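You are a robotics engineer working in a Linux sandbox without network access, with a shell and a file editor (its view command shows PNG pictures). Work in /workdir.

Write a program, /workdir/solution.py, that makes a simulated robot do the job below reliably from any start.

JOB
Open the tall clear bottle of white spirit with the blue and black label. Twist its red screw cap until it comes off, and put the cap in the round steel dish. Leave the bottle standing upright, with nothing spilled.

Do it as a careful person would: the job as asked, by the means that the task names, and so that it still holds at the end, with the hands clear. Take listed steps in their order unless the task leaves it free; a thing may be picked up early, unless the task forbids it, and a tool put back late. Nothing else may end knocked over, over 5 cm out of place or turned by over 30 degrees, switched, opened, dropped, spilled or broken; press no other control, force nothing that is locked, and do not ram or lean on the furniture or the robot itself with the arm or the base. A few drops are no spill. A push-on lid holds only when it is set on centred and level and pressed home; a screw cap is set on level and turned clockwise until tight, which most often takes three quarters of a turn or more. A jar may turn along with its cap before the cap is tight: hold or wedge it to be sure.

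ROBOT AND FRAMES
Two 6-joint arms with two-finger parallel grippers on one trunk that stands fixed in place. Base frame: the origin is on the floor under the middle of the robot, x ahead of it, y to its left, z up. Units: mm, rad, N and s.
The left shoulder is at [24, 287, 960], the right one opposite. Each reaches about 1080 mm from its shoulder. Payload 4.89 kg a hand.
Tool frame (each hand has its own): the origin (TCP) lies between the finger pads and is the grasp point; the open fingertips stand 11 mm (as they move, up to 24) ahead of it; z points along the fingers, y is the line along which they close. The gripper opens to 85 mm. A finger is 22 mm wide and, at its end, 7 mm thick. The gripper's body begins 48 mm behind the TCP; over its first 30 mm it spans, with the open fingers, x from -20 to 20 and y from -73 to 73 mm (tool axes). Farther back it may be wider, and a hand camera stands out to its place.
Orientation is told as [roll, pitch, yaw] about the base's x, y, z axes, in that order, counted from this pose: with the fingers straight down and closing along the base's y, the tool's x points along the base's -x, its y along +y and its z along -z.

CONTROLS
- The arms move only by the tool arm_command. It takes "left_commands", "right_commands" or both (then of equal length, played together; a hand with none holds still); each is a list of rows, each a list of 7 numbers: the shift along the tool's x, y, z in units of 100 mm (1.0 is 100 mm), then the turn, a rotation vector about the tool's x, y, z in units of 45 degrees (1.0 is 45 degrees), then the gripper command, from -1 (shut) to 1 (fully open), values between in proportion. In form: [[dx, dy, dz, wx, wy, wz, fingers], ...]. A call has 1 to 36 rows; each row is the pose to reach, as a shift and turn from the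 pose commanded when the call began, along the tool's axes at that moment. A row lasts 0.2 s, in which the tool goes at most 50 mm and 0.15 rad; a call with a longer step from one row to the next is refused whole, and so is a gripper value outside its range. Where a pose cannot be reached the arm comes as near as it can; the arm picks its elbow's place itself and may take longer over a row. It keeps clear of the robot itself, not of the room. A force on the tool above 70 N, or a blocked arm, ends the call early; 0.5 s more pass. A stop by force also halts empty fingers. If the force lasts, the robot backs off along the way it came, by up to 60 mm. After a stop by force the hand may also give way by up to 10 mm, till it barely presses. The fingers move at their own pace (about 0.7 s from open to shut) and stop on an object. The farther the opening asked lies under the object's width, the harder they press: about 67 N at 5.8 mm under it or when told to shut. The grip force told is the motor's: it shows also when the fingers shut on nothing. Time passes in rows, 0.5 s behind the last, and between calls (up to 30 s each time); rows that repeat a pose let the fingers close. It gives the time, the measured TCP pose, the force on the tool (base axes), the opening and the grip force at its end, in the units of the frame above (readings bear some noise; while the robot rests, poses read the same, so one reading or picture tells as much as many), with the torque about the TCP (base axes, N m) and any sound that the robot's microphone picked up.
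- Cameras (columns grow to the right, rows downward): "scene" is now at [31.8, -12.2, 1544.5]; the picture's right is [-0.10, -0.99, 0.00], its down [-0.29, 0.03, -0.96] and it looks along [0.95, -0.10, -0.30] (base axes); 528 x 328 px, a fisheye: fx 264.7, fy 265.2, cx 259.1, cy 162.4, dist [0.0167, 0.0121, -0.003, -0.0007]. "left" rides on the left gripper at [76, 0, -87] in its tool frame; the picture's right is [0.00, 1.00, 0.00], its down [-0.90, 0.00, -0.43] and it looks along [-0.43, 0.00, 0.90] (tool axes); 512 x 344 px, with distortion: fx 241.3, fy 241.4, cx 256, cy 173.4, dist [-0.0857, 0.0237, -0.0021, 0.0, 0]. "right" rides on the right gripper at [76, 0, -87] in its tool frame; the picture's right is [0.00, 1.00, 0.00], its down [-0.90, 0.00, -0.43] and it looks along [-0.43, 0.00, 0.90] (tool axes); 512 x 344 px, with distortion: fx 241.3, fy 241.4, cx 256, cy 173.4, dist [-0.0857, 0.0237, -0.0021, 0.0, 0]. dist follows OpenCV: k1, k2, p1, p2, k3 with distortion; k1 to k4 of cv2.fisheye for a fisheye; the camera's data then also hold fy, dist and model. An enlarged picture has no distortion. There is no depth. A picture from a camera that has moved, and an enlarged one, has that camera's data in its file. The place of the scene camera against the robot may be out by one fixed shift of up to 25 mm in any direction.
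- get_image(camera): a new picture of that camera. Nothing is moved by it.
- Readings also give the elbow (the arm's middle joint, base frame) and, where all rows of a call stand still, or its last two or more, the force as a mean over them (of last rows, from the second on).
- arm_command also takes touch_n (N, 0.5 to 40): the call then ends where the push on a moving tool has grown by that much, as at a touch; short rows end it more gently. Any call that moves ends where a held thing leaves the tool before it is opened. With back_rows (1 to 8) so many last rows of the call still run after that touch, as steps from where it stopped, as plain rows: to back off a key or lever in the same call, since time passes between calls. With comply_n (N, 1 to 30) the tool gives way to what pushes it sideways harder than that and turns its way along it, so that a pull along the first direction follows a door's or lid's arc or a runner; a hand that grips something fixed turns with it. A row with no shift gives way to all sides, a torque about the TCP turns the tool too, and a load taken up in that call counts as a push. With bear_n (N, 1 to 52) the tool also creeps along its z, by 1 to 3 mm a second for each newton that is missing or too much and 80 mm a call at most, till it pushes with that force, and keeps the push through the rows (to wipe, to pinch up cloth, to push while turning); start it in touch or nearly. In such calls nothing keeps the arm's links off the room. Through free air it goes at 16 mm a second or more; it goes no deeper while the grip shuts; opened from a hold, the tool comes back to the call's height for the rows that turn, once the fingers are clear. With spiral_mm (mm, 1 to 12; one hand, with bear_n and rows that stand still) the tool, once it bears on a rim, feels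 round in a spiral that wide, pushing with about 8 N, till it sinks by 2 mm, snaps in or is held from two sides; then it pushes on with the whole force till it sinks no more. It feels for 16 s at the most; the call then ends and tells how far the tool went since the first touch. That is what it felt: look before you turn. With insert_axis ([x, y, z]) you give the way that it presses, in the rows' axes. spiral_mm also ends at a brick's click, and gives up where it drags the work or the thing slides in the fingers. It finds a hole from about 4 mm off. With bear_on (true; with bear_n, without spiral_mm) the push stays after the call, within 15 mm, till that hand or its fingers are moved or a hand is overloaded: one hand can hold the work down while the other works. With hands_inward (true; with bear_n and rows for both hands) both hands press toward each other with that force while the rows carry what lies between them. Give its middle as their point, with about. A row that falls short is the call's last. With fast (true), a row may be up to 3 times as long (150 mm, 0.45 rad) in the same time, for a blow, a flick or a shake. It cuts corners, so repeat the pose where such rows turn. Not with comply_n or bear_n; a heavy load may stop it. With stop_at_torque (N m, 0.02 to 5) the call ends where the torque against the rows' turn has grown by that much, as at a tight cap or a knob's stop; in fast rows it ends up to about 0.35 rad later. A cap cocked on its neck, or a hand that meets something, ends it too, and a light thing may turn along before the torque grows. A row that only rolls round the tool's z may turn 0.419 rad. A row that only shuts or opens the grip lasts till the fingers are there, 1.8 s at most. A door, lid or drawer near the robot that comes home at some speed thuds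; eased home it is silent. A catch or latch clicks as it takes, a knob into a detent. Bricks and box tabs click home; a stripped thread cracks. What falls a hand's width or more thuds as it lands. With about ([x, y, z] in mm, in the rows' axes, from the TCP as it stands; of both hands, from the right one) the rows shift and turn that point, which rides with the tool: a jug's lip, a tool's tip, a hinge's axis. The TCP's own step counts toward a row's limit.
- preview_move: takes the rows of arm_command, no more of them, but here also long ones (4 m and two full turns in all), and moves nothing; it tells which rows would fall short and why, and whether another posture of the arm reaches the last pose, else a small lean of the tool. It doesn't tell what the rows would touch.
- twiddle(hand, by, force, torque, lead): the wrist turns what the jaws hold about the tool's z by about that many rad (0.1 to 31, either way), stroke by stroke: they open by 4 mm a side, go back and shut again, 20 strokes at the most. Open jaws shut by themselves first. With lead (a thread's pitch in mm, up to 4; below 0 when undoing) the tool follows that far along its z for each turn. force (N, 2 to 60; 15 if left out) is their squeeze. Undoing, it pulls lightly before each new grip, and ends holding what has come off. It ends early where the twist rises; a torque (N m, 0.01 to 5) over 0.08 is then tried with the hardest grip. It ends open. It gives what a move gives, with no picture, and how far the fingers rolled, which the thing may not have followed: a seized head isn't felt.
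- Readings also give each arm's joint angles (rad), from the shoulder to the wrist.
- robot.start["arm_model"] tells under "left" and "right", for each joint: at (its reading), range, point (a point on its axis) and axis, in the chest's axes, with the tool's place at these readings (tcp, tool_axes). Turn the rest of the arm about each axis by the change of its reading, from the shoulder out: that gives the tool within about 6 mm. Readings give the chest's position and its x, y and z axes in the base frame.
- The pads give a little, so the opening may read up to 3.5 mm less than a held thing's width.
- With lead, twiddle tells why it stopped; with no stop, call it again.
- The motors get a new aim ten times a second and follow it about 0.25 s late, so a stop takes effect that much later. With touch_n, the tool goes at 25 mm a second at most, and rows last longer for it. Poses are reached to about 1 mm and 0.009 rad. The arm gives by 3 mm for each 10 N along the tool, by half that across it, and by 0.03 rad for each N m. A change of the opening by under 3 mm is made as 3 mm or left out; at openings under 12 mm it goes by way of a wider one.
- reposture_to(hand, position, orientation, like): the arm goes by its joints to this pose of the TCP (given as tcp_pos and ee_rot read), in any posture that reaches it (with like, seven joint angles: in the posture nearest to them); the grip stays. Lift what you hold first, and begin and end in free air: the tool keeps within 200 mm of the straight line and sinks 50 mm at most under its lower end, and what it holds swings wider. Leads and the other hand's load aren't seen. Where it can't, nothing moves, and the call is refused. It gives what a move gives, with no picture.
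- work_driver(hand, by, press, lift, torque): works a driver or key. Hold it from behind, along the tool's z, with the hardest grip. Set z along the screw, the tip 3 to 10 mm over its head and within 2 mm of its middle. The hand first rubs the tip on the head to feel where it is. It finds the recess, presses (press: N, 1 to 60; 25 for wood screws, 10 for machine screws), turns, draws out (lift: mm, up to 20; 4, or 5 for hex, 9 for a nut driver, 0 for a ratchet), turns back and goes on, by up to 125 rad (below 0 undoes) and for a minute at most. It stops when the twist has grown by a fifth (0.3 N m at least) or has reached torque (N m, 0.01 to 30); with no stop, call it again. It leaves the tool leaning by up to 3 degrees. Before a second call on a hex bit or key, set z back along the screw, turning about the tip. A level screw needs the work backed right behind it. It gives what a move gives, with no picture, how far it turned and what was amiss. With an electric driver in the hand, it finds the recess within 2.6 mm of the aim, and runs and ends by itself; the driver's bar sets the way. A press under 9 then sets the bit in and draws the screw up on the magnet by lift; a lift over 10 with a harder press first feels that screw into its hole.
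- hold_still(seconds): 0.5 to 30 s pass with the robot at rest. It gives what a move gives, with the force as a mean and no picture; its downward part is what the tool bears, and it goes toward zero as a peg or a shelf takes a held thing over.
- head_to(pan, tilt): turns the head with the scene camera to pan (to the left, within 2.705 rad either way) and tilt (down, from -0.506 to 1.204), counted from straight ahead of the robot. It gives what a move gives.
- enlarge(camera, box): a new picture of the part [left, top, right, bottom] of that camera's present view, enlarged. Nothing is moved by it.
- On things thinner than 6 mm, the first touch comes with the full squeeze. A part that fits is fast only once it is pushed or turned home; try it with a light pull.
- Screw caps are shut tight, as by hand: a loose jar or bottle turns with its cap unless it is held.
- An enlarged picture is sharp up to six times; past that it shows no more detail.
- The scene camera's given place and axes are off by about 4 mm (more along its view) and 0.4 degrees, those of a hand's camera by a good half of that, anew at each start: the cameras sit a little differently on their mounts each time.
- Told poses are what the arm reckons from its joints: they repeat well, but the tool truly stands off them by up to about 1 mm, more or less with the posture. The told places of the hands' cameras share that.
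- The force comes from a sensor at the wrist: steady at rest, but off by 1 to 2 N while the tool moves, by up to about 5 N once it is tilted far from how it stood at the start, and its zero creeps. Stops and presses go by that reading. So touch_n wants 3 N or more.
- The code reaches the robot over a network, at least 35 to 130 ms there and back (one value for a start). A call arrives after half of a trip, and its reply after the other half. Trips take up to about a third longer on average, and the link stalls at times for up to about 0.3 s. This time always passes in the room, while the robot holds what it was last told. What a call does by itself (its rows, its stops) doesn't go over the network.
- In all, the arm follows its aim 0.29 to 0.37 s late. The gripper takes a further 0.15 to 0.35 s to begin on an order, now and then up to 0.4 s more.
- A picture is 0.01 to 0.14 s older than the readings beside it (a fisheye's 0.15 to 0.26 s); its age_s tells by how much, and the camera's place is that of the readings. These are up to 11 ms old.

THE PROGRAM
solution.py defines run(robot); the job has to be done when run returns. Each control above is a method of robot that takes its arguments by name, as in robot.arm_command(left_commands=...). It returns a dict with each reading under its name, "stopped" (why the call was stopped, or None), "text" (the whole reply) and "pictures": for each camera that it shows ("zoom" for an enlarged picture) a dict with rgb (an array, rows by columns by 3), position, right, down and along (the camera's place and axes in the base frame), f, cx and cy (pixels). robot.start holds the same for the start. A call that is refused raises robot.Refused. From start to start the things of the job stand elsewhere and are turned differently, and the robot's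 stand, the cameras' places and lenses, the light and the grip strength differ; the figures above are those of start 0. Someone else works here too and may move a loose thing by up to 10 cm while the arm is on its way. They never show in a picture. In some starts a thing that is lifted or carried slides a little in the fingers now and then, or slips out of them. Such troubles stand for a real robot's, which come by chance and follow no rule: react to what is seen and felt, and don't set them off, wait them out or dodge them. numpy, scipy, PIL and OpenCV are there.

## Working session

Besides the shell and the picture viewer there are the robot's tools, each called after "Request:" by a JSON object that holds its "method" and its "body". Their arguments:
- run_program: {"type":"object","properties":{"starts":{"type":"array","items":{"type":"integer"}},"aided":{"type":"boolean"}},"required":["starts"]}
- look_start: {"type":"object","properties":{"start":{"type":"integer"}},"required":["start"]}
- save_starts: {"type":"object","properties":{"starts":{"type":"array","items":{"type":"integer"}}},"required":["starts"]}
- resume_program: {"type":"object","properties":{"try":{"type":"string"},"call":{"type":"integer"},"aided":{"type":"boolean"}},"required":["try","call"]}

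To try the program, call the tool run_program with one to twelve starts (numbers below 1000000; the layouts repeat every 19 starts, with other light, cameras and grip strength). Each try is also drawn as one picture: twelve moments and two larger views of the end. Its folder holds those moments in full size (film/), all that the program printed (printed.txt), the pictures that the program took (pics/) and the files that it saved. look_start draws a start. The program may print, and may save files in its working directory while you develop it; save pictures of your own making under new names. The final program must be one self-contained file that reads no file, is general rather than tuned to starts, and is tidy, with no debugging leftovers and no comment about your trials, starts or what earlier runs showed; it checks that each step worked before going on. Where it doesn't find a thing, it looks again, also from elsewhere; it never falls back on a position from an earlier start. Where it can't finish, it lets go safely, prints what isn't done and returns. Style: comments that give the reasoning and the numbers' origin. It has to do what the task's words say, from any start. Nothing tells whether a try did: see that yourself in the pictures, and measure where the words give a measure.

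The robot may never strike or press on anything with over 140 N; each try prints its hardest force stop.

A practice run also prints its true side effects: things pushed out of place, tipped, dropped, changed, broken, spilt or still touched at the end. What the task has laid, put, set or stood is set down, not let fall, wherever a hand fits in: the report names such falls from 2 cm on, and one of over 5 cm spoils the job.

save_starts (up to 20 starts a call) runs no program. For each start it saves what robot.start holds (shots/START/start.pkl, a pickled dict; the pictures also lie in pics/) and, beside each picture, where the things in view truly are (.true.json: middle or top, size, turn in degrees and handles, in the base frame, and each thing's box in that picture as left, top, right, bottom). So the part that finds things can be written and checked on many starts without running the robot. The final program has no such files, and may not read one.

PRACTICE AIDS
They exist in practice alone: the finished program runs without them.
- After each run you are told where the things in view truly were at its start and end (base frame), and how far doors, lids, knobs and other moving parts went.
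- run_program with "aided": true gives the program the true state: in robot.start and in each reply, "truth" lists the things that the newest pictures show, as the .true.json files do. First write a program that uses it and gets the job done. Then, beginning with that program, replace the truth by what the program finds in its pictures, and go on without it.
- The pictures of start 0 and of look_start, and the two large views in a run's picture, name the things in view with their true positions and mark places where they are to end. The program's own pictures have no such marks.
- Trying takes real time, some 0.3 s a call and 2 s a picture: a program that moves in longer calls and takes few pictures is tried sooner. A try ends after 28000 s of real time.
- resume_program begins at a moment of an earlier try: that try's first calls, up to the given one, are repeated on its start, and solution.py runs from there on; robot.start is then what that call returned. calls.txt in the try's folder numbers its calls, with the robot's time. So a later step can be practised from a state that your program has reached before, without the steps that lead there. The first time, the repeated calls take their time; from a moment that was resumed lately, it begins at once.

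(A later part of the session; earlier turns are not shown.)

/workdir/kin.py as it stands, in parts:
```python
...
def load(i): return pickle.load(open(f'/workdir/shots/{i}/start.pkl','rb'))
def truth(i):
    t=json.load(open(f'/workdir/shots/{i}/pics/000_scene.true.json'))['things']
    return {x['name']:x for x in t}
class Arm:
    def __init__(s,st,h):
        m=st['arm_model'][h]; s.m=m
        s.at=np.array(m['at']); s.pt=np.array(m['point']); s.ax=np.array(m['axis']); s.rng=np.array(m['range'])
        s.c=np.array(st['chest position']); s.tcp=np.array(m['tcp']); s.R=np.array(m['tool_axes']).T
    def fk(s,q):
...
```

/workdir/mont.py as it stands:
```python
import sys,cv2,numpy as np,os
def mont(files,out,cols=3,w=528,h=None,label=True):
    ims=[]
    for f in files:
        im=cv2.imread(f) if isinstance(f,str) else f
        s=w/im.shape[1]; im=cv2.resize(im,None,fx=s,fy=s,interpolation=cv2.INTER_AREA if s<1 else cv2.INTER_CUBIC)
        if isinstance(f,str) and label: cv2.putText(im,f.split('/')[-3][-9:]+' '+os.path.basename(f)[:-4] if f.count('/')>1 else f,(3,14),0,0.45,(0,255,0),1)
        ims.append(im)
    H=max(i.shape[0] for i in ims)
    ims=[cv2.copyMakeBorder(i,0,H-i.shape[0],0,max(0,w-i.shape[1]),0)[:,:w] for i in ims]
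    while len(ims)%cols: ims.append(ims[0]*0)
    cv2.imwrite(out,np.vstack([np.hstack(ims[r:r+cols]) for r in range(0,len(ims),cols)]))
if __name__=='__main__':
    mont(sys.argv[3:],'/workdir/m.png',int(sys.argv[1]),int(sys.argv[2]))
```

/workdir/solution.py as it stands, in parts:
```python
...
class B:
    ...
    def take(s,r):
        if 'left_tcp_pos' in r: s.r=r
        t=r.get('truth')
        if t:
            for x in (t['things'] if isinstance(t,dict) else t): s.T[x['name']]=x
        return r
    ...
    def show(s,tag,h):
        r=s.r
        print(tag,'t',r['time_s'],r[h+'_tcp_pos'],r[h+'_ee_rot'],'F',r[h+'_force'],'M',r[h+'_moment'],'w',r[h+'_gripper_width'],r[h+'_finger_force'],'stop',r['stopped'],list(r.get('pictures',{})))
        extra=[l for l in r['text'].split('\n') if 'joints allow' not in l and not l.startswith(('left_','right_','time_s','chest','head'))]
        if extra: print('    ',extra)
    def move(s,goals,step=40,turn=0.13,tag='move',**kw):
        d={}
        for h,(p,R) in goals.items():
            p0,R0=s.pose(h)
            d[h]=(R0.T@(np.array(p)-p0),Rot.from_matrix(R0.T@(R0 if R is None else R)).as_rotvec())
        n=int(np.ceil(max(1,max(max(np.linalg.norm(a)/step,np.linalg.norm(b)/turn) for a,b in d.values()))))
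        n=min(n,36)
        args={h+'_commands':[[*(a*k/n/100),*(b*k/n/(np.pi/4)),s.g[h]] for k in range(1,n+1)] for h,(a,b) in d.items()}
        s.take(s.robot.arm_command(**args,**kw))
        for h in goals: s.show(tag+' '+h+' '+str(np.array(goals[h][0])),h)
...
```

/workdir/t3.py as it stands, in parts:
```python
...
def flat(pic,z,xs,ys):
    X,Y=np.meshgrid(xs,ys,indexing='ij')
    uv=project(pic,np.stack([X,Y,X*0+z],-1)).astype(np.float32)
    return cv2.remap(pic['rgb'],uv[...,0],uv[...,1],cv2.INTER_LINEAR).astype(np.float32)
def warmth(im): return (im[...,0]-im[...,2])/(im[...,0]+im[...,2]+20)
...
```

```bash
cd /workdir; cat > t5.py <<'E'
from t3 import *
def dish(pic,z,c,half,ro,ri,th,lw):
    xs=c[0]+np.arange(-half[0]-90,half[0]+90,3.); ys=c[1]+np.arange(-half[1]-90,half[1]+90,3.)
    im=cv2.GaussianBlur(flat(pic,z,xs,ys),(0,0),0.7); w=warmth(im)
    wb=np.percentile(w,80)
    def at(w,r,d):
        i,j=np.round(d[:2]*r/3).astype(int)+30
        return w[i:i+len(xs)-60,j:j+len(ys)-60]
    lum=np.log(im.sum(2)+30)
    s=np.mean([np.clip((at(w,ro,d)-at(w,ri,d))/th,-1,1)*(1-lw)+lw*np.clip((np.abs(at(lum,ro,d)-at(lum,ri,d))-np.abs(at(lum,ro,d)-at(lum,90,d)))/0.2,-1,1) for d in C],0)
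    s=cv2.GaussianBlur(s,(0,0),0.7)
    a,b=np.unravel_index(s.argmax(),s.shape); best=s[a,b]
    s2=s.copy(); s2[max(0,a-15):a+15,max(0,b-15):b+15]=0
    return np.array([xs[a+30],ys[b+30]]),best,s2.max()
DD=[pickle.load(open(f'runs/010_start{i}/data.pkl','rb')) for i in range(19,31)]
for par in ((81,68,.08,0),(81,68,.04,0),(84,64,.06,0),(81,68,.05,.3),(80,68,.05,.5),(82,66,.05,.3)):
  print(par,end=' ')
  for k,h in (('scene',(300,600)),('bench',(300,600)),('dish_scene',(120,120)),('dish0',(120,120))):
    o=[]
    for D in DD:
        d=np.array(D['scene']['T']['steel parts dish']['centre'])
        if k=='bench' and d[1]<-400: continue
        xy,s,s2=dish(D[k]['pic'],842,(850,0) if h[0]>200 else d,h,*par); o.append((np.linalg.norm(xy-d[:2]),s,s2,s-s2))
    o=np.array(o); print('| %s err %.0f min %.2f false %.2f gap %.2f'%(k,o[:,0].max(),o[:,1].min(),o[:,2].max(),o[:,3].min()),end=' ')
  print()
E
python3 t5.py
```

```text
(81, 68, 0.08, 0) | scene err 262 min 0.49 false 0.70 gap 0.02 | bench err 31 min 0.62 false 0.57 gap 0.14 | dish_scene err 36 min 0.68 false 0.43 gap 0.30 | dish0 err 6 min 0.99 false 0.31 gap 0.68 
(81, 68, 0.04, 0) | scene err 262 min 0.67 false 0.77 gap 0.11 | bench err 33 min 0.68 false 0.64 gap 0.07 | dish_scene err 37 min 0.72 false 0.62 gap 0.16 | dish0 err 7 min 0.99 false 0.42 gap 0.58 
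(84, 64, 0.06, 0) | scene err 262 min 0.71 false 0.76 gap 0.10 | bench err 31 min 0.72 false 0.66 gap 0.09 | dish_scene err 37 min 0.72 false 0.66 gap 0.15 | dish0 err 7 min 1.00 false 0.40 gap 0.60 
(81, 68, 0.05, 0.3) | scene err 35 min 0.50 false 0.63 gap 0.01 | bench err 31 min 0.67 false 0.57 gap 0.16 | dish_scene err 36 min 0.71 false 0.51 gap 0.24 | dish0 err 7 min 0.91 false 0.33 gap 0.59 
(80, 68, 0.05, 0.5) | scene err 35 min 0.49 false 0.52 gap 0.10 | bench err 29 min 0.60 false 0.53 gap 0.12 | dish_scene err 36 min 0.64 false 0.50 gap 0.22 | dish0 err 7 min 0.84 false 0.29 gap 0.56 
(82, 66, 0.05, 0.3) | scene err 262 min 0.58 false 0.67 gap 0.02 | bench err 31 min 0.70 false 0.63 gap 0.11 | dish_scene err 36 min 0.72 false 0.59 gap 0.19 | dish0 err 9 min 0.92 false 0.37 gap 0.55 
```

```bash
cd /workdir; cat > core.py <<'E'
"""Unscrew the red cap of the white spirit bottle and put it in the steel dish.

One hand (the holder) takes the bottle from the side. The other (the twister)
takes the cap from above, unscrews it and sets it down in the dish. Fingers that
point down reach less far than level ones, so a far bottle is first brought to a
free spot on the bench, and afterwards put back where it stood.

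Lengths are in mm, angles in rad, places in the base frame.
"""
import cv2
import numpy as np
from scipy import ndimage, sparse
from scipy.optimize import least_squares
from scipy.sparse.csgraph import dijkstra
from scipy.spatial.transform import Rotation

UP = np.array([0.0, 0.0, 1.0])
OTHER = {"left": "right", "right": "left"}
ANGLES = np.linspace(0, 2 * np.pi, 48, endpoint=False)
CIRCLE = np.column_stack([np.cos(ANGLES), np.sin(ANGLES), 0 * ANGLES])

# Measured sizes of the things. The bottle's place is told by its "top": the middle
# of the shut cap's upper face. The bench's height follows from it.
BOTTLE_RADIUS, BOTTLE_HEIGHT = 38.0, 246.0
CAP_WIDTH, CAP_HEIGHT, THREAD_PITCH = 35.0, 22.0, 3.0
DISH_RADIUS, DISH_HEIGHT = 74.0, 42.0

# The holder's fingers point 20 degrees down: that gives the longest reach (the
# 242 mm hand and the 100 mm wrist link then line up) and keeps wrist and camera
# over the dish's rim. They grip the straight wall, above the centre of gravity.
HOLD_PITCH, HOLD_HEIGHT = np.radians(20), 125.0
# The thin bottle yields once it is vented, and creases at about 64 mm. Jaws set to
# 66 mm can't get there, and still press with some 25 N against the cap's 0.9 N m.
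HOLD_OPENING = 66.0
# So low a carry that a bottle which slips out simply stands on the bench again.
CARRY_HEIGHT = 12.0
# Around the cap the fingertips stand 23 mm ahead of the TCP: with the TCP 4 mm over
# the cap they end just above its lower edge, so the cap meets the dish first.
CAP_GRIP = CAP_HEIGHT + 4.0
# TCP over the bottle's top, at which a held cap clears the neck by 20 mm.
OVER_TOP = 45.0
FULLY_OPEN, LOOSE_ROUND_CAP = 85.0, 55.0
# The arm is never planned straighter than this much short of its full length.
MIN_SLACK = 5.0
# More than any measuring error: a thing that is off by this much has been moved.
MOVED = 15.0
# Cells of the bench map: 10 mm wide, over all that the arms reach ahead of the robot.
CELL = 10.0
MAP_X, MAP_Y = np.arange(450, 1200, CELL), np.arange(-700, 701, CELL)
CELLS = np.stack(np.meshgrid(MAP_X, MAP_Y, indexing="ij"), -1)


class GiveUp(Exception):
    """The job can't be carried on."""


# ---------------------------------------------------------------- geometry

def circles(*radius_and_height):
    return np.vstack([CIRCLE * radius + UP * height for radius, height in radius_and_height])


# The red parts, from the bottle's top: cap with tamper ring, and the ring that stays behind.
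SHUT_SHAPE = circles((15.8, 0), (17.3, -2), (17.3, -27))
OPEN_SHAPE = circles((17.0, -23), (17.0, -27))


def at_height(xy, z):
    xy = np.asarray(xy, float)[..., :2]
    return np.concatenate([xy, np.full(xy.shape[:-1] + (1,), z)], -1)


def apart(a, b):
    """Distance as seen from above."""
    return np.linalg.norm(np.asarray(a)[..., :2] - np.asarray(b)[..., :2], axis=-1)


def level(yaw):
    return np.array([np.cos(yaw), np.sin(yaw), 0.0])


def tool_axes(yaw, pitch=np.pi / 2, roll=0.0):
    """Fingers toward yaw and pitched down; at roll 0 the camera is under or behind them."""
    z = level(yaw) * np.cos(pitch) - UP * np.sin(pitch)
    y = level(yaw + np.pi / 2)
    return np.column_stack([np.cross(y, z), y, z]) @ Rotation.from_rotvec(UP * roll).as_matrix()


def clearance(balls, others):
    """Least gap between two sets of balls, each [..., ball, (x, y, z, radius)]."""
    a, b = balls[..., :, None, :], others[..., None, :, :]
    gaps = np.linalg.norm(a[..., :3] - b[..., :3], axis=-1) - a[..., 3] - b[..., 3]
    return gaps.min(axis=(-2, -1))


def as_balls(centres_and_radii):
    return np.stack([np.concatenate([c, np.full(c.shape[:-1] + (1,), r)], -1)
                     for c, r in centres_and_radii], -2)


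def bottle_balls(top):
    return as_balls([(top - UP * depth, radius)
                     for depth, radius in ((15, 20), (85, 40), (135, 40), (190, 40))])


class Arm:
    """Reach and bulk of one arm, from the robot's own arm model. Takes arrays of places."""

    # Balls round fingers, knuckles, body, camera and cable box (tool frame, and radius).
    HAND = ((0, 0, 0, 35), (0, 50, -45, 28), (0, -50, -45, 28), (0, 0, -80, 45),
            (0, 0, -130, 45), (0, 0, -185, 45), (76, 0, -100, 30), (-50, 0, -95, 25))

    def __init__(self, start, hand):
        model = start["arm_model"][hand]
        point, axis = np.array(model["point"]), np.array(model["axis"])
        to_tcp, fingers = np.array(model["tcp"]) - point[5], np.array(model["tool_axes"][2])
        self.shoulder = np.array(start["chest position"]) + at_height(point[0], point[1][2])
        self.length = sum(np.linalg.norm(np.cross(point[j] - point[i], axis[1]))
                          for i, j in ((1, 3), (3, 4)))
        self.side_offset = (point[5] - point[0]) @ axis[1]
        self.hand_length = to_tcp @ fingers
        self.wrist_link = abs(to_tcp @ axis[5])
        self.roll_sign = np.sign(axis[6] @ fingers)

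    def bearing(self, place):
        return np.arctan2(place[..., 1] - self.shoulder[1], place[..., 0] - self.shoulder[0])

    def heading(self, wrist):
        """Yaw of the plane that the arm bends in; the wrist lies beside that plane."""
        return self.bearing(wrist) - np.arcsin(self.side_offset / apart(wrist, self.shoulder))

    def wrist_joints(self, pos, rot):
        last = pos - self.hand_length * rot[:, 2]
        heading = self.heading(last)
        across = np.stack([-np.sin(heading), np.cos(heading), 0 * heading], -1)
        link = np.cross(rot[:, 2], across)
        middle = last - self.wrist_link * link / np.linalg.norm(link, axis=-1, keepdims=True)
        return middle - self.side_offset * across, middle, last

    def slack(self, pos, rot):
        """By how much the arm stays short of being stretched straight."""
        first = self.wrist_joints(pos, rot)[0]
        return self.length - np.linalg.norm(first - self.shoulder, axis=-1)

    def within_reach(self, pos, rot):
        """The place itself, or else drawn level toward the shoulder until it is reached."""
        while self.slack(pos, rot) < MIN_SLACK and apart(pos, self.shoulder) > 400:
            pos = pos - 5 * level(self.bearing(pos))
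        return pos

    def balls(self, pos, rot):
        joints = self.wrist_joints(pos, rot)
        inward = self.shoulder - joints[0]
        forearm = joints[0] + 100 * inward / np.linalg.norm(inward, axis=-1, keepdims=True)
        return as_balls([(pos + rot @ ball[:3], ball[3]) for ball in self.HAND]
                        + [(joint, 55) for joint in (*joints, forearm)])


# ---------------------------------------------------------------- pictures

def camera_axes(pic):
    return np.column_stack([pic["right"], pic["down"], pic["along"]])


def shifted(pic, shift):
    """The picture with its camera's place corrected along the camera's own axes."""
    return {**pic, "position": pic["position"] + camera_axes(pic) @ shift}


def project(pic, points):
    """Pixels of points, by OpenCV's lens models (without the tiny tangential terms)."""
    x, y, z = np.moveaxis((points - pic["position"]) @ camera_axes(pic), -1, 0)
    k = pic.get("dist", np.zeros(4))
    if pic.get("model") == "fisheye":
        off_axis = np.hypot(x, y) + 1e-9
        angle = np.arctan2(off_axis, z)
        scale = angle * np.polyval([*k[3::-1], 1], angle ** 2) / off_axis
    else:
        z = np.maximum(z, 1.0)
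        scale = np.polyval([k[1], k[0], 1], (x * x + y * y) / (z * z)) / z
    return np.stack([pic["cx"] + pic["f"] * x * scale,
                     pic["cy"] + pic.get("fy", pic["f"]) * y * scale], -1)


def sight_lines(pic, pixels):
    """Directions through pixels of an enlarged picture, which has no distortion."""
    rays = at_height((pixels - [pic["cx"], pic["cy"]]) / pic["f"], 1.0) @ camera_axes(pic).T
    return rays / np.linalg.norm(rays, axis=-1, keepdims=True)


def on_plane(pic, pixels, z):
    rays = sight_lines(pic, pixels)
    return pic["position"] + rays * (z - pic["position"][2]) / np.minimum(rays[..., 2:], -1e-3)


def from_above(pic, xs, ys, z):
    """The level plane at height z as a map, with rows along xs and columns along ys."""
    pixels = project(pic, at_height(np.stack(np.meshgrid(xs, ys, indexing="ij"), -1), z))
    smooth = cv2.GaussianBlur(pic["rgb"].astype(np.float32), (0, 0), 1.0)
    return cv2.remap(smooth, pixels.astype(np.float32), None, cv2.INTER_LINEAR)


def warmth(rgb):
    """About 0.4 on the orange bench, and under 0.2 on steel and on the floor."""
    return (rgb[..., 0] - rgb[..., 2]) / (rgb[..., 0] + rgb[..., 2] + 20)


def red_outlines(pic):
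    """Outlines of pure red patches. Red has as little green as blue, unlike orange wood:
    this measure is about 0.6 on the cap and under 0.2 on wood, so the cut lies between."""
    r, g, b = np.moveaxis(cv2.GaussianBlur(pic["rgb"].astype(np.float32), (0, 0), 0.8), -1, 0)
    red = ((r - np.maximum(g, b) - np.abs(g - b)) / (r + 20) > 0.3).astype(np.uint8)
    red = cv2.morphologyEx(red, cv2.MORPH_CLOSE, np.ones((7, 7), np.uint8))  # bridge highlights
    found = cv2.findContours(red, cv2.RETR_EXTERNAL, cv2.CHAIN_APPROX_NONE)[0]
    return [outline[:, 0].astype(float) for outline in found if len(outline) > 30]


def misfit(pic, outline, top, shape):
    """How far (mm) the shape's silhouette overshoots the outline, all round. The side
    toward the bottle's foot hardly counts: there the red is seen through the neck."""
    ways = CIRCLE[::3, :2]
    footward = project(pic, top - 20 * UP) - project(pic, top)
    weight = np.where(ways @ footward > 0.5 * np.linalg.norm(footward), 0.1, 1.0)
    over = (project(pic, top + shape) @ ways.T).max(0) - (outline @ ways.T).max(0) - 0.5
    return weight * over * np.linalg.norm(top - pic["position"]) / pic["f"]


def fit_top(sightings, shape, guess, spread, camera_spread=1e-3):
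    """Fit the bottle's top, and the camera's shift, to pairs of picture and outline.
    The spreads say how well each is known beforehand; outlines are good to 0.5 mm.
    Gives both, and the misfit that is left."""
    def misfits(x):
        return np.concatenate([misfit(shifted(pic, x[3:]), outline, guess + x[:3], shape)
                               for pic, outline in sightings])

    known = np.r_[np.broadcast_to(spread, 3), [camera_spread] * 3]
    x = least_squares(lambda x: np.r_[misfits(x) / 0.5, x / known], np.zeros(6),
                      loss="soft_l1", x_scale=np.minimum(known, 5)).x
    return guess + x[:3], x[3:], np.sqrt(np.mean(misfits(x) ** 2))


def top_candidates(pic, shape, height=None):
    """(top, outline) for each red patch that has the shape's form, best first.
    A patch's width tells its range; with a height given, its place must agree."""
    found = []
    for outline in red_outlines(pic):
        width = np.ptp(outline[:, 0]) + 1
        ray = sight_lines(pic, (outline.min(0) + outline.max(0)) / 2)
        guess = pic["position"] + ray * CAP_WIDTH * pic["f"] / width - UP * shape[:, 2].mean()
        if height is not None:
            if abs(guess[2] - height) > 0.2 * np.linalg.norm(guess - pic["position"]):
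                continue
            guess = at_height(guess, height)
        spread = (500, 500, 500 if height is None else 1.0)
        top, _, left_over = fit_top([(pic, outline)], shape, guess, spread)
        if left_over < 1.5 and (height is None or abs(top[2] - height) < 8):
            found.append((left_over, top, outline))
    return [entry[1:] for entry in sorted(found, key=lambda entry: entry[0])]


def silhouette(pic, points):
    mask = np.zeros(pic["rgb"].shape[:2], np.uint8)
    return cv2.fillConvexPoly(mask, cv2.convexHull(project(pic, points).astype(np.int32)), 1) > 0


def has_blue_label(pic, top):
    """The label's blue band runs all round, and fills about a tenth of the bottle's
    silhouette between 90 and 140 mm under the top."""
    inside = silhouette(pic, top + circles((BOTTLE_RADIUS, -90), (BOTTLE_RADIUS, -140)))
    r, _, b = pic["rgb"][inside].astype(float).T
    return np.sum(b > 1.3 * r + 10) > 0.02 * max(len(b), 1000)


def find_rim(pic, near, search):
    """The dish's rim within search of near, at near's height: the circle that is greyer
    just inside than just outside all the way round. Gives its middle and the share of
    the circle that agrees. Polished steel mirrors the bench, so colour alone won't do."""
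    step, border = 3.0, 30
    offsets = np.arange(-search - step * border, search + step * border, step)
    xs, ys = near[0] + offsets, near[1] + offsets
    warm = cv2.GaussianBlur(warmth(from_above(pic, xs, ys, near[2])), (0, 0), 0.6)
    size = len(offsets) - 2 * border

    def around(radius, way):
        i, j = np.round(way[:2] * radius / step).astype(int) + border
        return warm[i:i + size, j:j + size]

    votes = [np.clip((around(DISH_RADIUS + 7, way) - around(DISH_RADIUS - 6, way)) / 0.08, -1, 1)
             for way in CIRCLE]
    score = cv2.GaussianBlur(np.mean(votes, 0), (0, 0), 0.8)
    i, j = np.unravel_index(score.argmax(), score.shape)
    return np.array([xs[i + border], ys[j + border], near[2]]), score[i, j]


def map_bench(pic, top, rim):
    """For each cell, how far it lies behind the bench's front edge, and how far from
    clutter. The picture is one of the scene camera, round the bottle."""
    bench, step = top[2] - BOTTLE_HEIGHT, 2.5
    xs, ys = np.arange(MAP_X[0], MAP_X[-1] + 1, step), np.arange(MAP_Y[0], MAP_Y[-1] + 1, step)
    view = from_above(pic, xs, ys, bench)
    warm, light = warmth(view), np.log(view.sum(-1) + 30)

    # Going away from the robot, the grey floor gives way to the bench's warm front face,
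    # and within 60 mm that to its brighter top. Strips 50 mm wide outvote legs and things.
    def rise(profile):
        return np.convolve(profile, [1, 1, 0, -1, -1], "same")

    edge = []
    for y in np.arange(-250, 251, 50) + top[1]:
        strip = np.abs(ys - y) < 25
        warmer, lighter = (rise(np.median(image[:, strip], 1)) for image in (warm, light))
        face = np.argmax((warmer > 0.5 * warmer[xs < top[0]].max()) & (warm[:, strip].mean(1) > 0.25))
        edge.append((y, xs[face + 5 + np.argmax(lighter[face + 5:face + 24])]))
    y, x = np.array(edge).T
    i, j = np.triu_indices(len(y), 1)
    slope = np.median((x[j] - x[i]) / (y[j] - y[i]))
    front = np.median(x - slope * y) + slope * ys
    behind_edge = (xs[:, None] - front) / np.hypot(1, slope)

    # The bench top is smooth, so sharp changes of light (over 12 % a step) outline things.
    # Bottle and dish are left out, as they move; what isn't in view counts as taken.
    known = silhouette(pic, top + circles((55, 10), (55, -BOTTLE_HEIGHT)))
    known |= silhouette(pic, rim + circles((DISH_RADIUS + 20, 0), (DISH_RADIUS + 20, -DISH_HEIGHT)))
    known = from_above({**pic, "rgb": known}, xs, ys, bench) > 0.5
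    sharp = np.hypot(*np.gradient(cv2.GaussianBlur(light, (0, 0), 1.0))) > 0.12
    clutter = (sharp & ~known & (behind_edge > 15)) | (view.sum(-1) == 0)
    every = int(CELL / step)
    return (behind_edge[::every, ::every],
            ndimage.distance_transform_edt(~clutter, sampling=step)[::every, ::every])


def loose_caps(pic, bench):
    """Middle and yaw of the longer side, for each red patch that could be the cap on the
    bench: 35 mm across if it stands, 35 by 22 if it lies, longer when seen at a slant."""
    found = []
    for outline in red_outlines(pic):
        points = on_plane(pic, outline, bench + 13)[:, :2].astype(np.float32)
        middle, sides, degrees = cv2.minAreaRect(points)
        if 18 < min(sides) < 48 and 30 < max(sides) < 68:
            yaw = np.radians(degrees + (90 if sides[1] > sides[0] else 0))
            found.append((at_height(middle, bench), yaw))
    return found


def cheapest_ways(cost, start):
    """Cost of the way from start to each cell, and a function that gives a way's cells.
    Knight's moves besides the eight plain ones make the ways nearly straight."""
    index = np.arange(cost.size).reshape(cost.shape)
    inner, flat = index[2:-2, 2:-2].ravel(), cost.ravel()
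    moves = ((0, 1), (1, 0), (1, 1), (1, -1), (1, 2), (1, -2), (2, 1), (2, -1))
    source = np.tile(inner, len(moves))
    target = np.concatenate([inner + i * cost.shape[1] + j for i, j in moves])
    length = np.repeat([CELL * np.hypot(*move) for move in moves], len(inner))
    graph = sparse.coo_matrix((length * (flat[source] + flat[target]) / 2, (source, target)),
                              shape=(cost.size, cost.size))
    total, before = dijkstra(graph, directed=False, indices=apart(CELLS, start).argmin(),
                             return_predecessors=True)

    def way_to(goal):
        way = [apart(CELLS, goal).argmin()]
        while before[way[-1]] >= 0:
            way.append(before[way[-1]])
        return CELLS.reshape(-1, 2)[way[::-1]]

    return total.reshape(cost.shape), way_to


def lack(room, wanted):
    """A cost that grows as room falls short of what is wanted: 1 at 10 mm short, 4 at 20."""
    return (np.maximum(wanted - room, 0) / 10) ** 2


# ---------------------------------------------------------------- the robot

class Body:
    """Moves and pictures, in the base frame."""

    def __init__(self, robot):
        self.robot, self.now = robot, robot.start
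        self.arm = {hand: Arm(robot.start, hand) for hand in OTHER}
        self.opening = dict.fromkeys(OTHER, FULLY_OPEN)
        self.start_pose = {hand: self.pose(hand) for hand in OTHER}
        self.views = dict(robot.start["pictures"])
        self.camera_shift = {camera: np.zeros(3) for camera in self.views}

    def pose(self, hand):
        turn = Rotation.from_euler("xyz", self.now[hand + "_ee_rot"]).as_matrix()
        return np.array(self.now[hand + "_tcp_pos"]), turn @ np.diag([-1.0, 1.0, -1.0])

    def command(self, hand, shift, turn, rows, **options):
        """Shift and turn along the tool's axes in even rows. False if it was stopped."""
        whole = np.r_[np.asarray(shift) / 100, np.asarray(turn) / (np.pi / 4)]
        jaws = 2 * self.opening[hand] / FULLY_OPEN - 1
        commands = [(whole * (row + 1) / rows).tolist() + [jaws] for row in range(rows)]
        self.now = self.robot.arm_command(**{hand + "_commands": commands}, **options)
        return self.now["stopped"] is None

    def move(self, hand, pos, rot=None, step=40.0, **options):
        """Go straight to a pose, step mm a row (and 0.13 rad, of the 0.15 allowed)."""
        here, axes = self.pose(hand)
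        shift = axes.T @ (pos - here)
        turn = Rotation.from_matrix(axes.T @ (axes if rot is None else rot)).as_rotvec()
        rows = np.ceil(max(np.linalg.norm(shift) / step, np.linalg.norm(turn) / 0.13, 1))
        return self.command(hand, shift, turn, int(min(rows, 36)), **options)

    def go(self, hand, pos, rot=None, step=40.0):
        """A move through free air, which has to arrive."""
        for _ in range(2):
            if not self.move(hand, pos, rot, step):
                break
            if np.linalg.norm(self.pose(hand)[0] - pos) < 5:
                return
        raise GiveUp(f"the {hand} hand didn't get to {np.round(pos)} ({self.now['stopped']})")

    def roll(self, hand):
        """Roll about the fingers, from the middle of the last joint's range."""
        return self.arm[hand].roll_sign * self.now[hand + "_joint angles"][6]

    def roll_to(self, hand, roll, step=0.4):
        turn = roll - self.roll(hand)
        if abs(turn) > 0.05:
            self.command(hand, np.zeros(3), UP * turn, int(np.ceil(abs(turn) / step)))

    def grip(self, hand, opening):
        self.opening[hand] = opening
        self.command(hand, np.zeros(3), np.zeros(3), 3)

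    def grips(self, hand, least, most):
        return (least < self.now[hand + "_gripper_width"] < most
                and self.now[hand + "_finger_force"] > 8)

    def park(self, hand):
        """Up and aside, over the floor, where the arm hides nothing of the bench."""
        arm = self.arm[hand]
        place = arm.shoulder + [390, 0.1 * arm.shoulder[1], 260]
        self.roll_to(hand, np.clip(self.roll(hand), -1, 1))
        self.go(hand, place, tool_axes(0.0))

    def turn_head(self, pan, tilt):
        self.now = self.robot.head_to(pan=pan, tilt=tilt)
        self.views["scene"] = self.robot.get_image(camera="scene")["pictures"]["scene"]

    def view(self, camera):
        """The camera's data for where it is now; a hand's camera rides with its tool."""
        view = self.views[camera]
        if camera == "scene":
            return view
        (then, then_axes), (pos, axes) = self.start_pose[camera], self.pose(camera)
        turn = axes @ then_axes.T
        return {**view, "position": pos + turn @ (view["position"] - then),
                **{axis: turn @ view[axis] for axis in ("right", "down", "along")}}

    def look(self, camera, centre, radius):
        """An enlarged picture of all within radius of centre."""
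        view = self.view(camera)
        size = np.array(view["rgb"].shape[1::-1])
        half = min(view["f"] * radius / np.linalg.norm(centre - view["position"]), size[1] / 2)
        middle = np.clip(project(view, centre), half, size - half)
        box = [int(round(side)) for side in (*(middle - half), *(middle + half))]
        pic = self.robot.enlarge(camera=camera, box=box)["pictures"]["zoom"]
        return shifted(pic, self.camera_shift[camera])


# ---------------------------------------------------------------- the job

class Job(Body):

    def __init__(self, robot):
        super().__init__(robot)
        self.top = self.rim = self.home = None  # bottle's top, dish's rim, where the bottle belongs
        self.behind_edge = self.from_clutter = None
        self.shape = SHUT_SHAPE
        self.calibrated = set()
        self.at_bottle = None  # the hand that is at the bottle's side
        self.empty_force = 0.0
        self.other_reds = []
        self.to_do = ["the bottle isn't open", "the cap isn't in the dish"]

    @property
    def bench(self):
        return self.top[2] - BOTTLE_HEIGHT

    # ---- finding things

    def survey(self):
        """Find bottle and dish with the scene camera, turning the head if need be."""
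        for hand in OTHER:
            self.park(hand)
        for pan, tilt in ((0, 0.62), (-0.35, 0.62), (0.35, 0.62), (0, 0.35), (0, 0.9)):
            self.turn_head(pan, tilt)
            if self.find_bottle() and self.find_dish():
                return
        raise GiveUp("found no " + ("bottle" if self.top is None else "dish"))

    def find_bottle(self):
        """A red cap with the blue label under it, first in three wide views, then closely."""
        view = self.view("scene")
        for side in (0, 0.55, -0.55):
            wide = self.look("scene", view["position"] + 1000 * (view["along"] + side * view["right"]), 380)
            for rough, _ in top_candidates(wide, SHUT_SHAPE):
                close = self.look("scene", rough - 50 * UP, 150)
                for top, _ in top_candidates(close, SHUT_SHAPE):
                    if has_blue_label(close, top):
                        self.top = top
                        return True
        return False

    def find_dish(self):
        """Search the bench to both sides of the bottle, in overlapping squares."""
        found = []
        for y in np.arange(-600, 601, 300):
            near = np.array([self.top[0] - 50, y, self.bench + DISH_HEIGHT])
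            found.append(find_rim(self.look("scene", near, 270), near, 250))
        return any(self.see_dish("scene", rim) for rim, _ in sorted(found, key=lambda f: -f[1])[:2])

    def see_dish(self, camera, near=None):
        """Look for the dish within the 100 mm that someone may have moved it by.
        A rim in full view scores 0.7 to 1, other outlines under 0.45."""
        near = at_height(self.rim if near is None else near, self.bench + DISH_HEIGHT)
        rim, score = find_rim(self.look(camera, near, 210), near, 130)
        if score > 0.5:
            self.rim = rim
        return score > 0.5

    def sight_bottle(self, camera, radius):
        """(picture, outline, top) of the bottle's red part near its last place, or None."""
        pic = self.look(camera, self.top - 15 * UP, radius)
        height = self.top[2] if self.calibrated else None
        for top, outline in top_candidates(pic, self.shape, height):
            if np.linalg.norm(top - self.top) < radius:
                return pic, outline, top
        return None

    def see_bottle(self, camera, radius=70):
        """Update the bottle's place. False if it isn't seen standing there."""
        seen = self.sight_bottle(camera, radius)
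        if seen:
            self.top = at_height(seen[2], self.top[2]) if self.calibrated else seen[2]
        return bool(seen)

    def refind_bottle(self):
        if not any(self.see_bottle(camera, 170) for camera in ("scene", self.at_bottle) if camera):
            raise GiveUp("the bottle isn't seen standing upright")

    def calibrate(self, hand, rolls, radius):
        """Measure the bottle's top with the wrist at several rolls. The camera's mounting
        error, of up to as much as the fingers clear the bottle by, turns along with the
        wrist and so can be told from the top's true place."""
        sightings = []
        for roll in rolls:
            self.roll_to(hand, roll)
            sightings.append(self.sight_bottle(hand, radius))
        sightings = [seen for seen in sightings if seen]
        if len(sightings) < 2:
            return False
        guess = sightings[-1][2]
        if self.calibrated:
            guess = at_height(guess, self.top[2])
        top, shift, left_over = fit_top([seen[:2] for seen in sightings], self.shape, guess,
                                        (50, 50, 1 if self.calibrated else 50), camera_spread=2.0)
        if left_over > 1.5:  # the views disagree: the bottle was moved meanwhile
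            return False
        self.top = top
        self.camera_shift[hand] = self.camera_shift[hand] + shift
        self.calibrated.add(hand)
        return True

    def measure_scene(self):
        """Measure the top with the nearer hand, correct the scene camera's place (it may
        be 25 mm out) by it, and only then map the bench."""
        hand = min(OTHER, key=lambda h: apart(self.top, self.arm[h].shoulder))
        for _ in range(4):
            self.stand_off(hand, self.arm[hand].bearing(self.top))
            before = self.sight_bottle("scene", 150)
            if self.calibrate(hand, (1.5, -1.5, 0.0), 90):
                after = self.sight_bottle("scene", 150)
                if before and after and apart(before[2], after[2]) < MOVED:
                    break
            self.calibrated.clear()
            self.refind_bottle()
        else:
            raise GiveUp("the bottle's place can't be measured")
        self.camera_shift["scene"] = fit_top([after[:2]], self.shape, self.top, 1e-3, 10.0)[1]
        self.leave_bottle()
        if not (self.see_dish("scene") or self.find_dish()):
            raise GiveUp("the dish isn't seen any more")
        pic = self.look("scene", at_height(self.top, self.bench) - [80, 0, 0], 420)
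        self.behind_edge, self.from_clutter = map_bench(pic, self.top, self.rim)
        self.other_reds = [middle for middle, _ in self.scan_for_caps()
                           if not self.in_line_with_top(middle)]

    def scan_for_caps(self):
        found = []
        for y in np.arange(-600, 601, 400):
            found += loose_caps(self.look("scene", np.array([self.rim[0], y, self.bench]), 300), self.bench)
        return found

    def in_line_with_top(self, place):
        view = shifted(self.view("scene"), self.camera_shift["scene"])
        return np.linalg.norm(project(view, place) - project(view, self.top - 20 * UP)) < 10

    # ---- planning

    def hold_place(self, top, yaw):
        """The palm meets the bottle when the TCP is 4 mm past its axis, and the pads
        lose it at 10 mm short of that axis: aim between."""
        return at_height(top, self.bench + HOLD_HEIGHT) - 2 * level(yaw)

    def hold_slack(self, hand, top, yaw):
        return self.arm[hand].slack(self.hold_place(top, yaw), tool_axes(yaw, HOLD_PITCH))

    def can_hold(self, hand, top):
        return self.hold_slack(hand, top, self.arm[hand].bearing(top)) > MIN_SLACK

    def crowding(self):
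        """Cost of each cell for the bottle, and whether it can stand there at all."""
        to_dish = apart(CELLS, self.rim) - DISH_RADIUS - BOTTLE_RADIUS
        to_edge, to_clutter = self.behind_edge - BOTTLE_RADIUS, self.from_clutter - BOTTLE_RADIUS
        free = (to_dish > 12) & (to_edge > 8)
        return lack(to_dish, 45) + lack(to_edge, 30) + lack(to_clutter, 25) + 200 * ~free, free

    def ways(self, hand, yaw):
        beyond = self.hold_slack(hand, CELLS, yaw) < MIN_SLACK
        return cheapest_ways(1 + self.crowding()[0] + 200 * beyond, self.top)

    def bench_poses(self, hand, place):
        """Poses (tilt, roll, TCP, axes) that set the cap on the bench at place, or pick it
        up there. The fingers lean outward no more than the reach demands; leaning fingers
        keep the camera behind them, so that they close across the lean."""
        arm = self.arm[hand]
        pos = at_height(place, self.bench + CAP_GRIP)
        for tilt in np.radians((0, 10, 20, 30)):
            yaw = arm.bearing(pos) if tilt else arm.heading(pos)
            rot = tool_axes(yaw, np.pi / 2 - tilt)
            if min(arm.slack(pos, rot), arm.slack(pos - 80 * rot[:, 2], rot)) > MIN_SLACK:
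                return [(tilt, roll, pos, tool_axes(yaw, np.pi / 2 - tilt, roll))
                        for roll in ((0.0,) if tilt else (0.0, -1.3, 1.3, -2.6, 2.6))]
        return []

    def room_for(self, hand, pose, obstacles):
        """Clearance of the arm on its way down to one of the bench poses."""
        _, _, pos, rot = pose
        return np.min([clearance(self.arm[hand].balls(pos + rise * UP, rot), obstacles)
                       for rise in (0, 50, 100, 150)], axis=0)

    def work_spot(self, holder):
        """(cost, spot) of the best spot to open the bottle at with this holder. The cost
        is the length of the carry, plus what is given up in room and in reach."""
        twister, yaw = OTHER[holder], self.arm[holder].bearing(self.top)
        poses = self.bench_poses(twister, self.rim)
        if not poses:
            return np.inf, None
        crowding, free = self.crowding()
        way = self.ways(holder, yaw)[0]
        spots = at_height(np.vstack([self.top[:2], CELLS[free]]), self.top[2])
        cost = np.r_[0, 300 + way[free] + 30 * crowding[free]]  # leaving it in place is best
        slack = np.minimum(self.arm[twister].slack(spots + OVER_TOP * UP, tool_axes(0.0)),
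                           self.hold_slack(holder, spots, yaw))
        spots, cost, slack = (values[slack > MIN_SLACK] for values in (spots, cost, slack))
        if not len(spots):
            return np.inf, None
        held = np.concatenate([bottle_balls(spots), self.arm[holder].balls(
            self.hold_place(spots, yaw), tool_axes(yaw, HOLD_PITCH))], -2)
        room = np.max([self.room_for(twister, pose, held) for pose in poses], axis=0)
        cost += 60 * lack(slack, 20) + 20 * lack(np.maximum(room, -10), 40) + 1000 * poses[0][0]
        return cost.min(), spots[cost.argmin()]

    def plan(self):
        """The hand to take the bottle next, and the spot for the bottle. If the only hand
        that reaches it is needed as the twister, it first brings it nearer to the other."""
        hands = [hand for hand in OTHER if self.can_hold(hand, self.top)]
        plans = [(*self.work_spot(hand), hand) for hand in hands]
        cost, spot, hand = min(plans, key=lambda plan: plan[0], default=(np.inf, None, None))
        if np.isfinite(cost):
            return hand, spot
        if len(hands) != 1 or not self.bench_poses(hands[0], self.rim):
            raise GiveUp("the bottle or the dish is out of reach")
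        return hands[0], self.handover_spot(hands[0], OTHER[hands[0]])

    def handover_spot(self, giver, taker):
        crowding, free = self.crowding()
        shared = free & (apart(CELLS, self.top) > MOVED)
        for hand in (giver, taker):
            shared &= self.hold_slack(hand, CELLS, self.arm[hand].bearing(self.top)) > 25
        if not shared.any():
            raise GiveUp("there is no spot that both hands reach")
        cost = self.ways(giver, self.arm[giver].bearing(self.top))[0] + 30 * crowding
        return at_height(CELLS[shared][cost[shared].argmin()], self.top[2])

    # ---- handling the bottle

    def stand_off(self, hand, yaw):
        """Face the cap from 220 mm: out of touch even if the bottle comes 100 mm nearer."""
        if self.at_bottle not in (None, hand):
            self.leave_bottle()
        self.at_bottle = hand
        self.go(hand, self.top - 220 * level(yaw) + 10 * UP, tool_axes(yaw, HOLD_PITCH))

    def back_off(self, hand, distance):
        """Draw the hand straight back, level, so that its fingers pass the bottle."""
        pos, rot = self.pose(hand)
        ahead = np.cross(rot[:, 1], UP)
        self.move(hand, pos - distance * ahead + 0.3 * distance * UP, rot, step=20)

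    def leave_bottle(self):
        if self.at_bottle:
            self.park(self.at_bottle)
            self.at_bottle = None

    def take_bottle(self, hand, goal):
        """Grip the bottle, facing so that goal is in reach too. False, with the hand backed
        off and the bottle found anew, if it turns out to stand elsewhere."""
        arm, planned = self.arm[hand], self.top
        yaw = arm.bearing(max(planned, goal, key=lambda place: apart(place, arm.shoulder)))
        rot, ahead = tool_axes(yaw, HOLD_PITCH), level(yaw)
        if self.at_bottle != hand or hand not in self.calibrated:
            self.stand_off(hand, yaw)
            if hand not in self.calibrated and not self.calibrate(hand, (1.5, -1.5, 0.0), 90):
                self.refind_bottle()
                return False

        # The bottle tips at a touch too light to feel, and falls once pushed by 55 mm. So the
        # hand comes in shorter steps than that and looks after each, riding high enough to
        # see the cap. The scene camera watches over the last stretch.
        there = True
        for back in (160, 115, 70):
            self.go(hand, self.hold_place(self.top, yaw) - back * ahead + 45 * UP, rot, step=25)
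            there = self.see_bottle(hand) and apart(self.top, planned) < MOVED
            if not there:
                break
        for back in (35, 0) if there else ():
            there = self.move(hand, self.hold_place(self.top, yaw) - back * (ahead - 0.3 * UP),
                              rot, step=5, touch_n=6)
            seen = self.sight_bottle("scene", 150)
            there = there and (not seen or apart(seen[2], self.top) < MOVED)
            if not there:
                break
        if there:
            self.empty_force = self.now[hand + "_force"][2]
            self.grip(hand, HOLD_OPENING)
            if self.holds_bottle(hand):
                if self.home is None:
                    self.home = self.top
                return True
            self.grip(hand, FULLY_OPEN)
        self.back_off(hand, max(160 - apart(self.pose(hand)[0], planned), 20))
        self.refind_bottle()
        return False

    def holds_bottle(self, hand):
        return self.grips(hand, HOLD_OPENING - 1, 2 * BOTTLE_RADIUS)

    def bears_bottle(self, hand):
        """The bottle weighs 5.5 N; with under half of that on the hand, the bench has it."""
        return self.holds_bottle(hand) and self.empty_force - self.now[hand + "_force"][2] > 2.7

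    def carry_bottle(self, hand, goal):
        """Carry the gripped bottle toward goal, set it down and let go. The carry ends early
        if the bottle slides down onto the bench; the caller then takes it anew."""
        pos, rot = self.pose(hand)
        ahead = np.cross(rot[:, 1], UP)
        yaw, to_hand = np.arctan2(ahead[1], ahead[0]), pos - self.top + CARRY_HEIGHT * UP
        going = self.move(hand, self.top + to_hand, rot, step=4)
        for _ in range(15):
            if not (going and self.bears_bottle(hand)) or apart(self.top, goal) < 3:
                break
            self.see_dish("scene")  # it may have been moved into the way
            way = self.ways(hand, yaw)[1](goal)
            further = way[(apart(way, self.top) > 55) & (apart(way, goal) > 20)]
            stage = at_height(further[0] if len(further) else goal, self.top[2])
            going = self.move(hand, stage + to_hand, rot, step=12)
            self.top = at_height(self.pose(hand)[0] - to_hand, self.top[2])
        self.release_bottle(hand)

    def release_bottle(self, hand):
        """Lower the bottle till the bench takes its weight, open, back off and see it stand."""
        for _ in range(3):
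            if self.bears_bottle(hand):
                self.move(hand, self.pose(hand)[0] - (CARRY_HEIGHT + 3) * UP, step=2, touch_n=4)
        self.grip(hand, FULLY_OPEN)
        self.back_off(hand, 140)
        if not self.see_bottle(hand):
            self.refind_bottle()

    def hold_for_opening(self):
        """Get the bottle to a spot that the twister reaches, and hold it. Gives the holder."""
        hand = spot = None
        for _ in range(14):
            if spot is None or apart(self.top, spot) < MOVED or self.home is None:
                hand, spot = self.plan()
            in_place = apart(self.top, spot) < 1
            if not self.take_bottle(hand, spot):
                spot = None
            elif in_place:
                return hand
            else:
                self.carry_bottle(hand, spot)
                self.see_dish("scene")
        raise GiveUp("got no hold of the bottle")

    def return_bottle(self):
        """Put the bottle back where it stood, and take the hand away."""
        for _ in range(14):
            hand = self.at_bottle
            held = hand is not None and self.holds_bottle(hand)
            self.see_dish("scene")
            goal = self.home_spot()
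            if apart(self.top, goal) < MOVED:
                if held:
                    self.release_bottle(hand)
                    continue
                self.leave_bottle()
                return
            able = [h for h in OTHER if self.can_hold(h, goal)]
            if not able:
                break
            if hand not in able:
                if held:
                    self.release_bottle(hand)
                hand, held = able[0], False
            if not self.can_hold(hand, self.top):
                hand, goal = OTHER[hand], self.handover_spot(OTHER[hand], hand)
            if held or self.take_bottle(hand, goal):
                self.carry_bottle(hand, goal)
        raise GiveUp("the bottle isn't back in its place")

    def home_spot(self):
        """The bottle's own place, or the nearest free one if the dish now stands there."""
        if apart(self.home, self.rim) > DISH_RADIUS + BOTTLE_RADIUS + 10 or apart(self.top, self.home) < MOVED:
            return self.home
        free = CELLS[self.crowding()[1]]
        return at_height(free[apart(free, self.home).argmin()], self.top[2])

    # ---- handling the cap

    def holds_cap(self, hand):
        return self.grips(hand, CAP_HEIGHT - 4, CAP_WIDTH + 8)

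    def take_cap(self, hand):
        """Shut the fingers on the cap, with the wrist wound clockwise, ready to unscrew."""
        heading = self.arm[hand].heading(self.top)
        self.go(hand, self.top + OVER_TOP * UP, tool_axes(heading))
        for _ in range(3):
            if self.calibrate(hand, (-0.7, 0.85, 2.4), 60):
                rot = tool_axes(heading, roll=2.4)
                self.go(hand, self.top + 25 * UP, rot, step=10)
                if self.move(hand, self.top + (CAP_GRIP - CAP_HEIGHT) * UP, rot, step=5, touch_n=6):
                    self.grip(hand, 0.0)
                    if self.grips(hand, CAP_WIDTH - 4, CAP_WIDTH + 3):
                        return
                    self.grip(hand, FULLY_OPEN)
                self.go(hand, self.top + OVER_TOP * UP, rot, step=10)
        raise GiveUp("got no hold of the cap")

    def unscrew(self, hand):
        """Twist the cap till it is off, and lift it clear of the neck."""
        # The seal gives within 0.5 rad. If the torque (0.05 N m on a loose cap) is still there
        # after that, the bottle turns in the holder, which then needs its firmest safe grip.
        for opening in (HOLD_OPENING, HOLD_OPENING - 3):
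            if opening != self.opening[OTHER[hand]]:
                self.grip(OTHER[hand], opening)
            self.roll_to(hand, self.roll(hand) - 0.8, step=0.08)
            if abs(self.now[hand + "_moment"][2]) < 0.3:
                break
        else:
            raise GiveUp("the cap doesn't come loose")
        if opening != HOLD_OPENING:
            self.grip(OTHER[hand], HOLD_OPENING)

        # The thread is about one turn long. Only a cap that is off rises without a pull.
        for _ in range(3):
            self.now = self.robot.twiddle(hand=hand, by=-9.0, force=30.0, torque=1.5, lead=-THREAD_PITCH)
            if not self.holds_cap(hand):
                self.grip(hand, 0.0)
            pos, rot = self.pose(hand)
            if self.move(hand, at_height(pos, self.top[2] + OVER_TOP), rot, step=4, touch_n=8):
                self.shape = OPEN_SHAPE
                if self.see_bottle("scene", 100) or not self.sight_shut_bottle():
                    return
                self.shape = SHUT_SHAPE
                self.grip(hand, FULLY_OPEN)
            self.move(hand, pos, rot, step=4, touch_n=8)
        raise GiveUp("the cap doesn't come off")

    def sight_shut_bottle(self):
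        pic = self.look("scene", self.top - 15 * UP, 100)
        return any(apart(top, self.top) < MOVED for top, _ in top_candidates(pic, SHUT_SHAPE, self.top[2]))

    def obstacles(self):
        balls = [bottle_balls(self.top)]
        if self.at_bottle:
            balls.append(self.arm[self.at_bottle].balls(*self.pose(self.at_bottle)))
        return np.concatenate(balls)

    def dish_pose(self, hand):
        """The roomiest pose that sets the cap in the dish, and its room. The dish's flat
        floor leaves 20 mm of play round the open fingers, if the middle won't do."""
        options = []
        for aside in (np.zeros(3), *(20 * CIRCLE[::8])):
            for pose in self.bench_poses(hand, self.rim + aside):
                room = self.room_for(hand, pose, self.obstacles())
                cost = lack(room, 30) + 0.3 * aside.any() + 3 * pose[0] + 0.02 * abs(pose[1] - self.roll(hand))
                options.append((cost, pose, room))
        if not options:
            raise GiveUp("the dish is out of reach")
        return min(options, key=lambda option: option[0])[1:]

    def over_bench(self, hand, pos, rot):
        """Travel to above pos at a height that clears the bottle."""
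        arm, high = self.arm[hand], self.top[2] + OVER_TOP
        here, axes = self.pose(hand)
        if here[2] < high - 10:
            self.move(hand, arm.within_reach(at_height(here, high), axes), axes)
        self.move(hand, arm.within_reach(at_height(pos, high), rot), rot)

    def put_cap(self, hand):
        """Set the held cap down in the dish. False if it is lost on the way."""
        for _ in range(5):
            self.see_dish("scene")
            (_, roll, pos, rot), room = self.dish_pose(hand)
            if room < 10 and self.at_bottle:
                self.return_bottle()
                continue
            planned = self.rim
            self.roll_to(hand, roll)
            self.over_bench(hand, pos, rot)
            if self.holds_cap(hand) and not self.see_dish(hand) and not self.find_dish():
                raise GiveUp("the dish isn't seen any more")
            if self.holds_cap(hand) and apart(self.rim, planned) < MOVED:
                # A last look from 80 mm, where the cap is still well over the rim.
                pos, planned = pos + self.rim - planned, self.rim
                self.move(hand, pos - 80 * rot[:, 2], rot)
                self.see_dish(hand)
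            if not self.holds_cap(hand):
                return False
            if apart(self.rim, planned) < MOVED:
                self.set_cap_down(hand, pos, rot)
                return True
        raise GiveUp("the dish doesn't stay in one place")

    def set_cap_down(self, hand, pos, rot):
        self.move(hand, pos - 30 * rot[:, 2], rot, step=15)
        self.move(hand, pos + 10 * rot[:, 2], rot, step=3, touch_n=4)
        self.grip(hand, LOOSE_ROUND_CAP)
        self.move(hand, pos - 80 * rot[:, 2], rot, step=20)

    def find_cap(self, camera, near):
        """(middle, yaw) of the loose cap close to near, or None."""
        found = loose_caps(self.look(camera, at_height(near, self.bench), 110), self.bench)
        return min((cap for cap in found if apart(cap[0], near) < 100),
                   key=lambda cap: apart(cap[0], near), default=None)

    def cap_in_dish(self, camera):
        self.see_dish(camera)
        cap = self.find_cap(camera, self.rim)
        return cap is not None and apart(cap[0], self.rim) < DISH_RADIUS - 15

    def withdraw(self, hand):
        pos, rot = self.pose(hand)
        self.over_bench(hand, pos, rot)
        self.park(hand)
        self.grip(hand, FULLY_OPEN)

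    def pick_up_cap(self):
        """Find a cap that got away and pick it up. Gives the hand that has it, or None."""
        caps = [middle for middle, _ in self.scan_for_caps() if not self.in_line_with_top(middle)
                and all(apart(middle, red) > MOVED for red in self.other_reds)]
        for middle in sorted(caps, key=lambda middle: apart(middle, self.rim)):
            for hand in sorted(OTHER, key=lambda h: apart(middle, self.arm[h].shoulder)):
                poses = self.bench_poses(hand, middle)
                if poses and self.bench_poses(hand, self.rim) and self.grasp_loose_cap(hand, poses):
                    return hand
        return None

    def grasp_loose_cap(self, hand, poses):
        return False

    # ---- the whole job

    def do(self):
        self.survey()
        self.measure_scene()
        twister = OTHER[self.hold_for_opening()]
        self.take_cap(twister)
        self.unscrew(twister)
        self.to_do.pop(0)
        placed = self.put_cap(twister) and self.cap_in_dish(twister)
        self.withdraw(twister)
        self.return_bottle()
        for _ in range(4):
            if placed:
                break
            hand = self.pick_up_cap()
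            if hand:
                placed = self.put_cap(hand) and self.cap_in_dish(hand)
                self.withdraw(hand)
        else:
            raise GiveUp("the cap got away")
        self.to_do.pop(0)

    def let_go(self):
        pass


def run(robot):
    job = Job(robot)
    try:
        job.do()
        print("Done: the cap is in the dish, and the open bottle stands in its place.")
    except (GiveUp, robot.Refused) as reason:
        job.let_go()
        print(f"Not done: {'; '.join(job.to_do + [str(reason)])}.")
E
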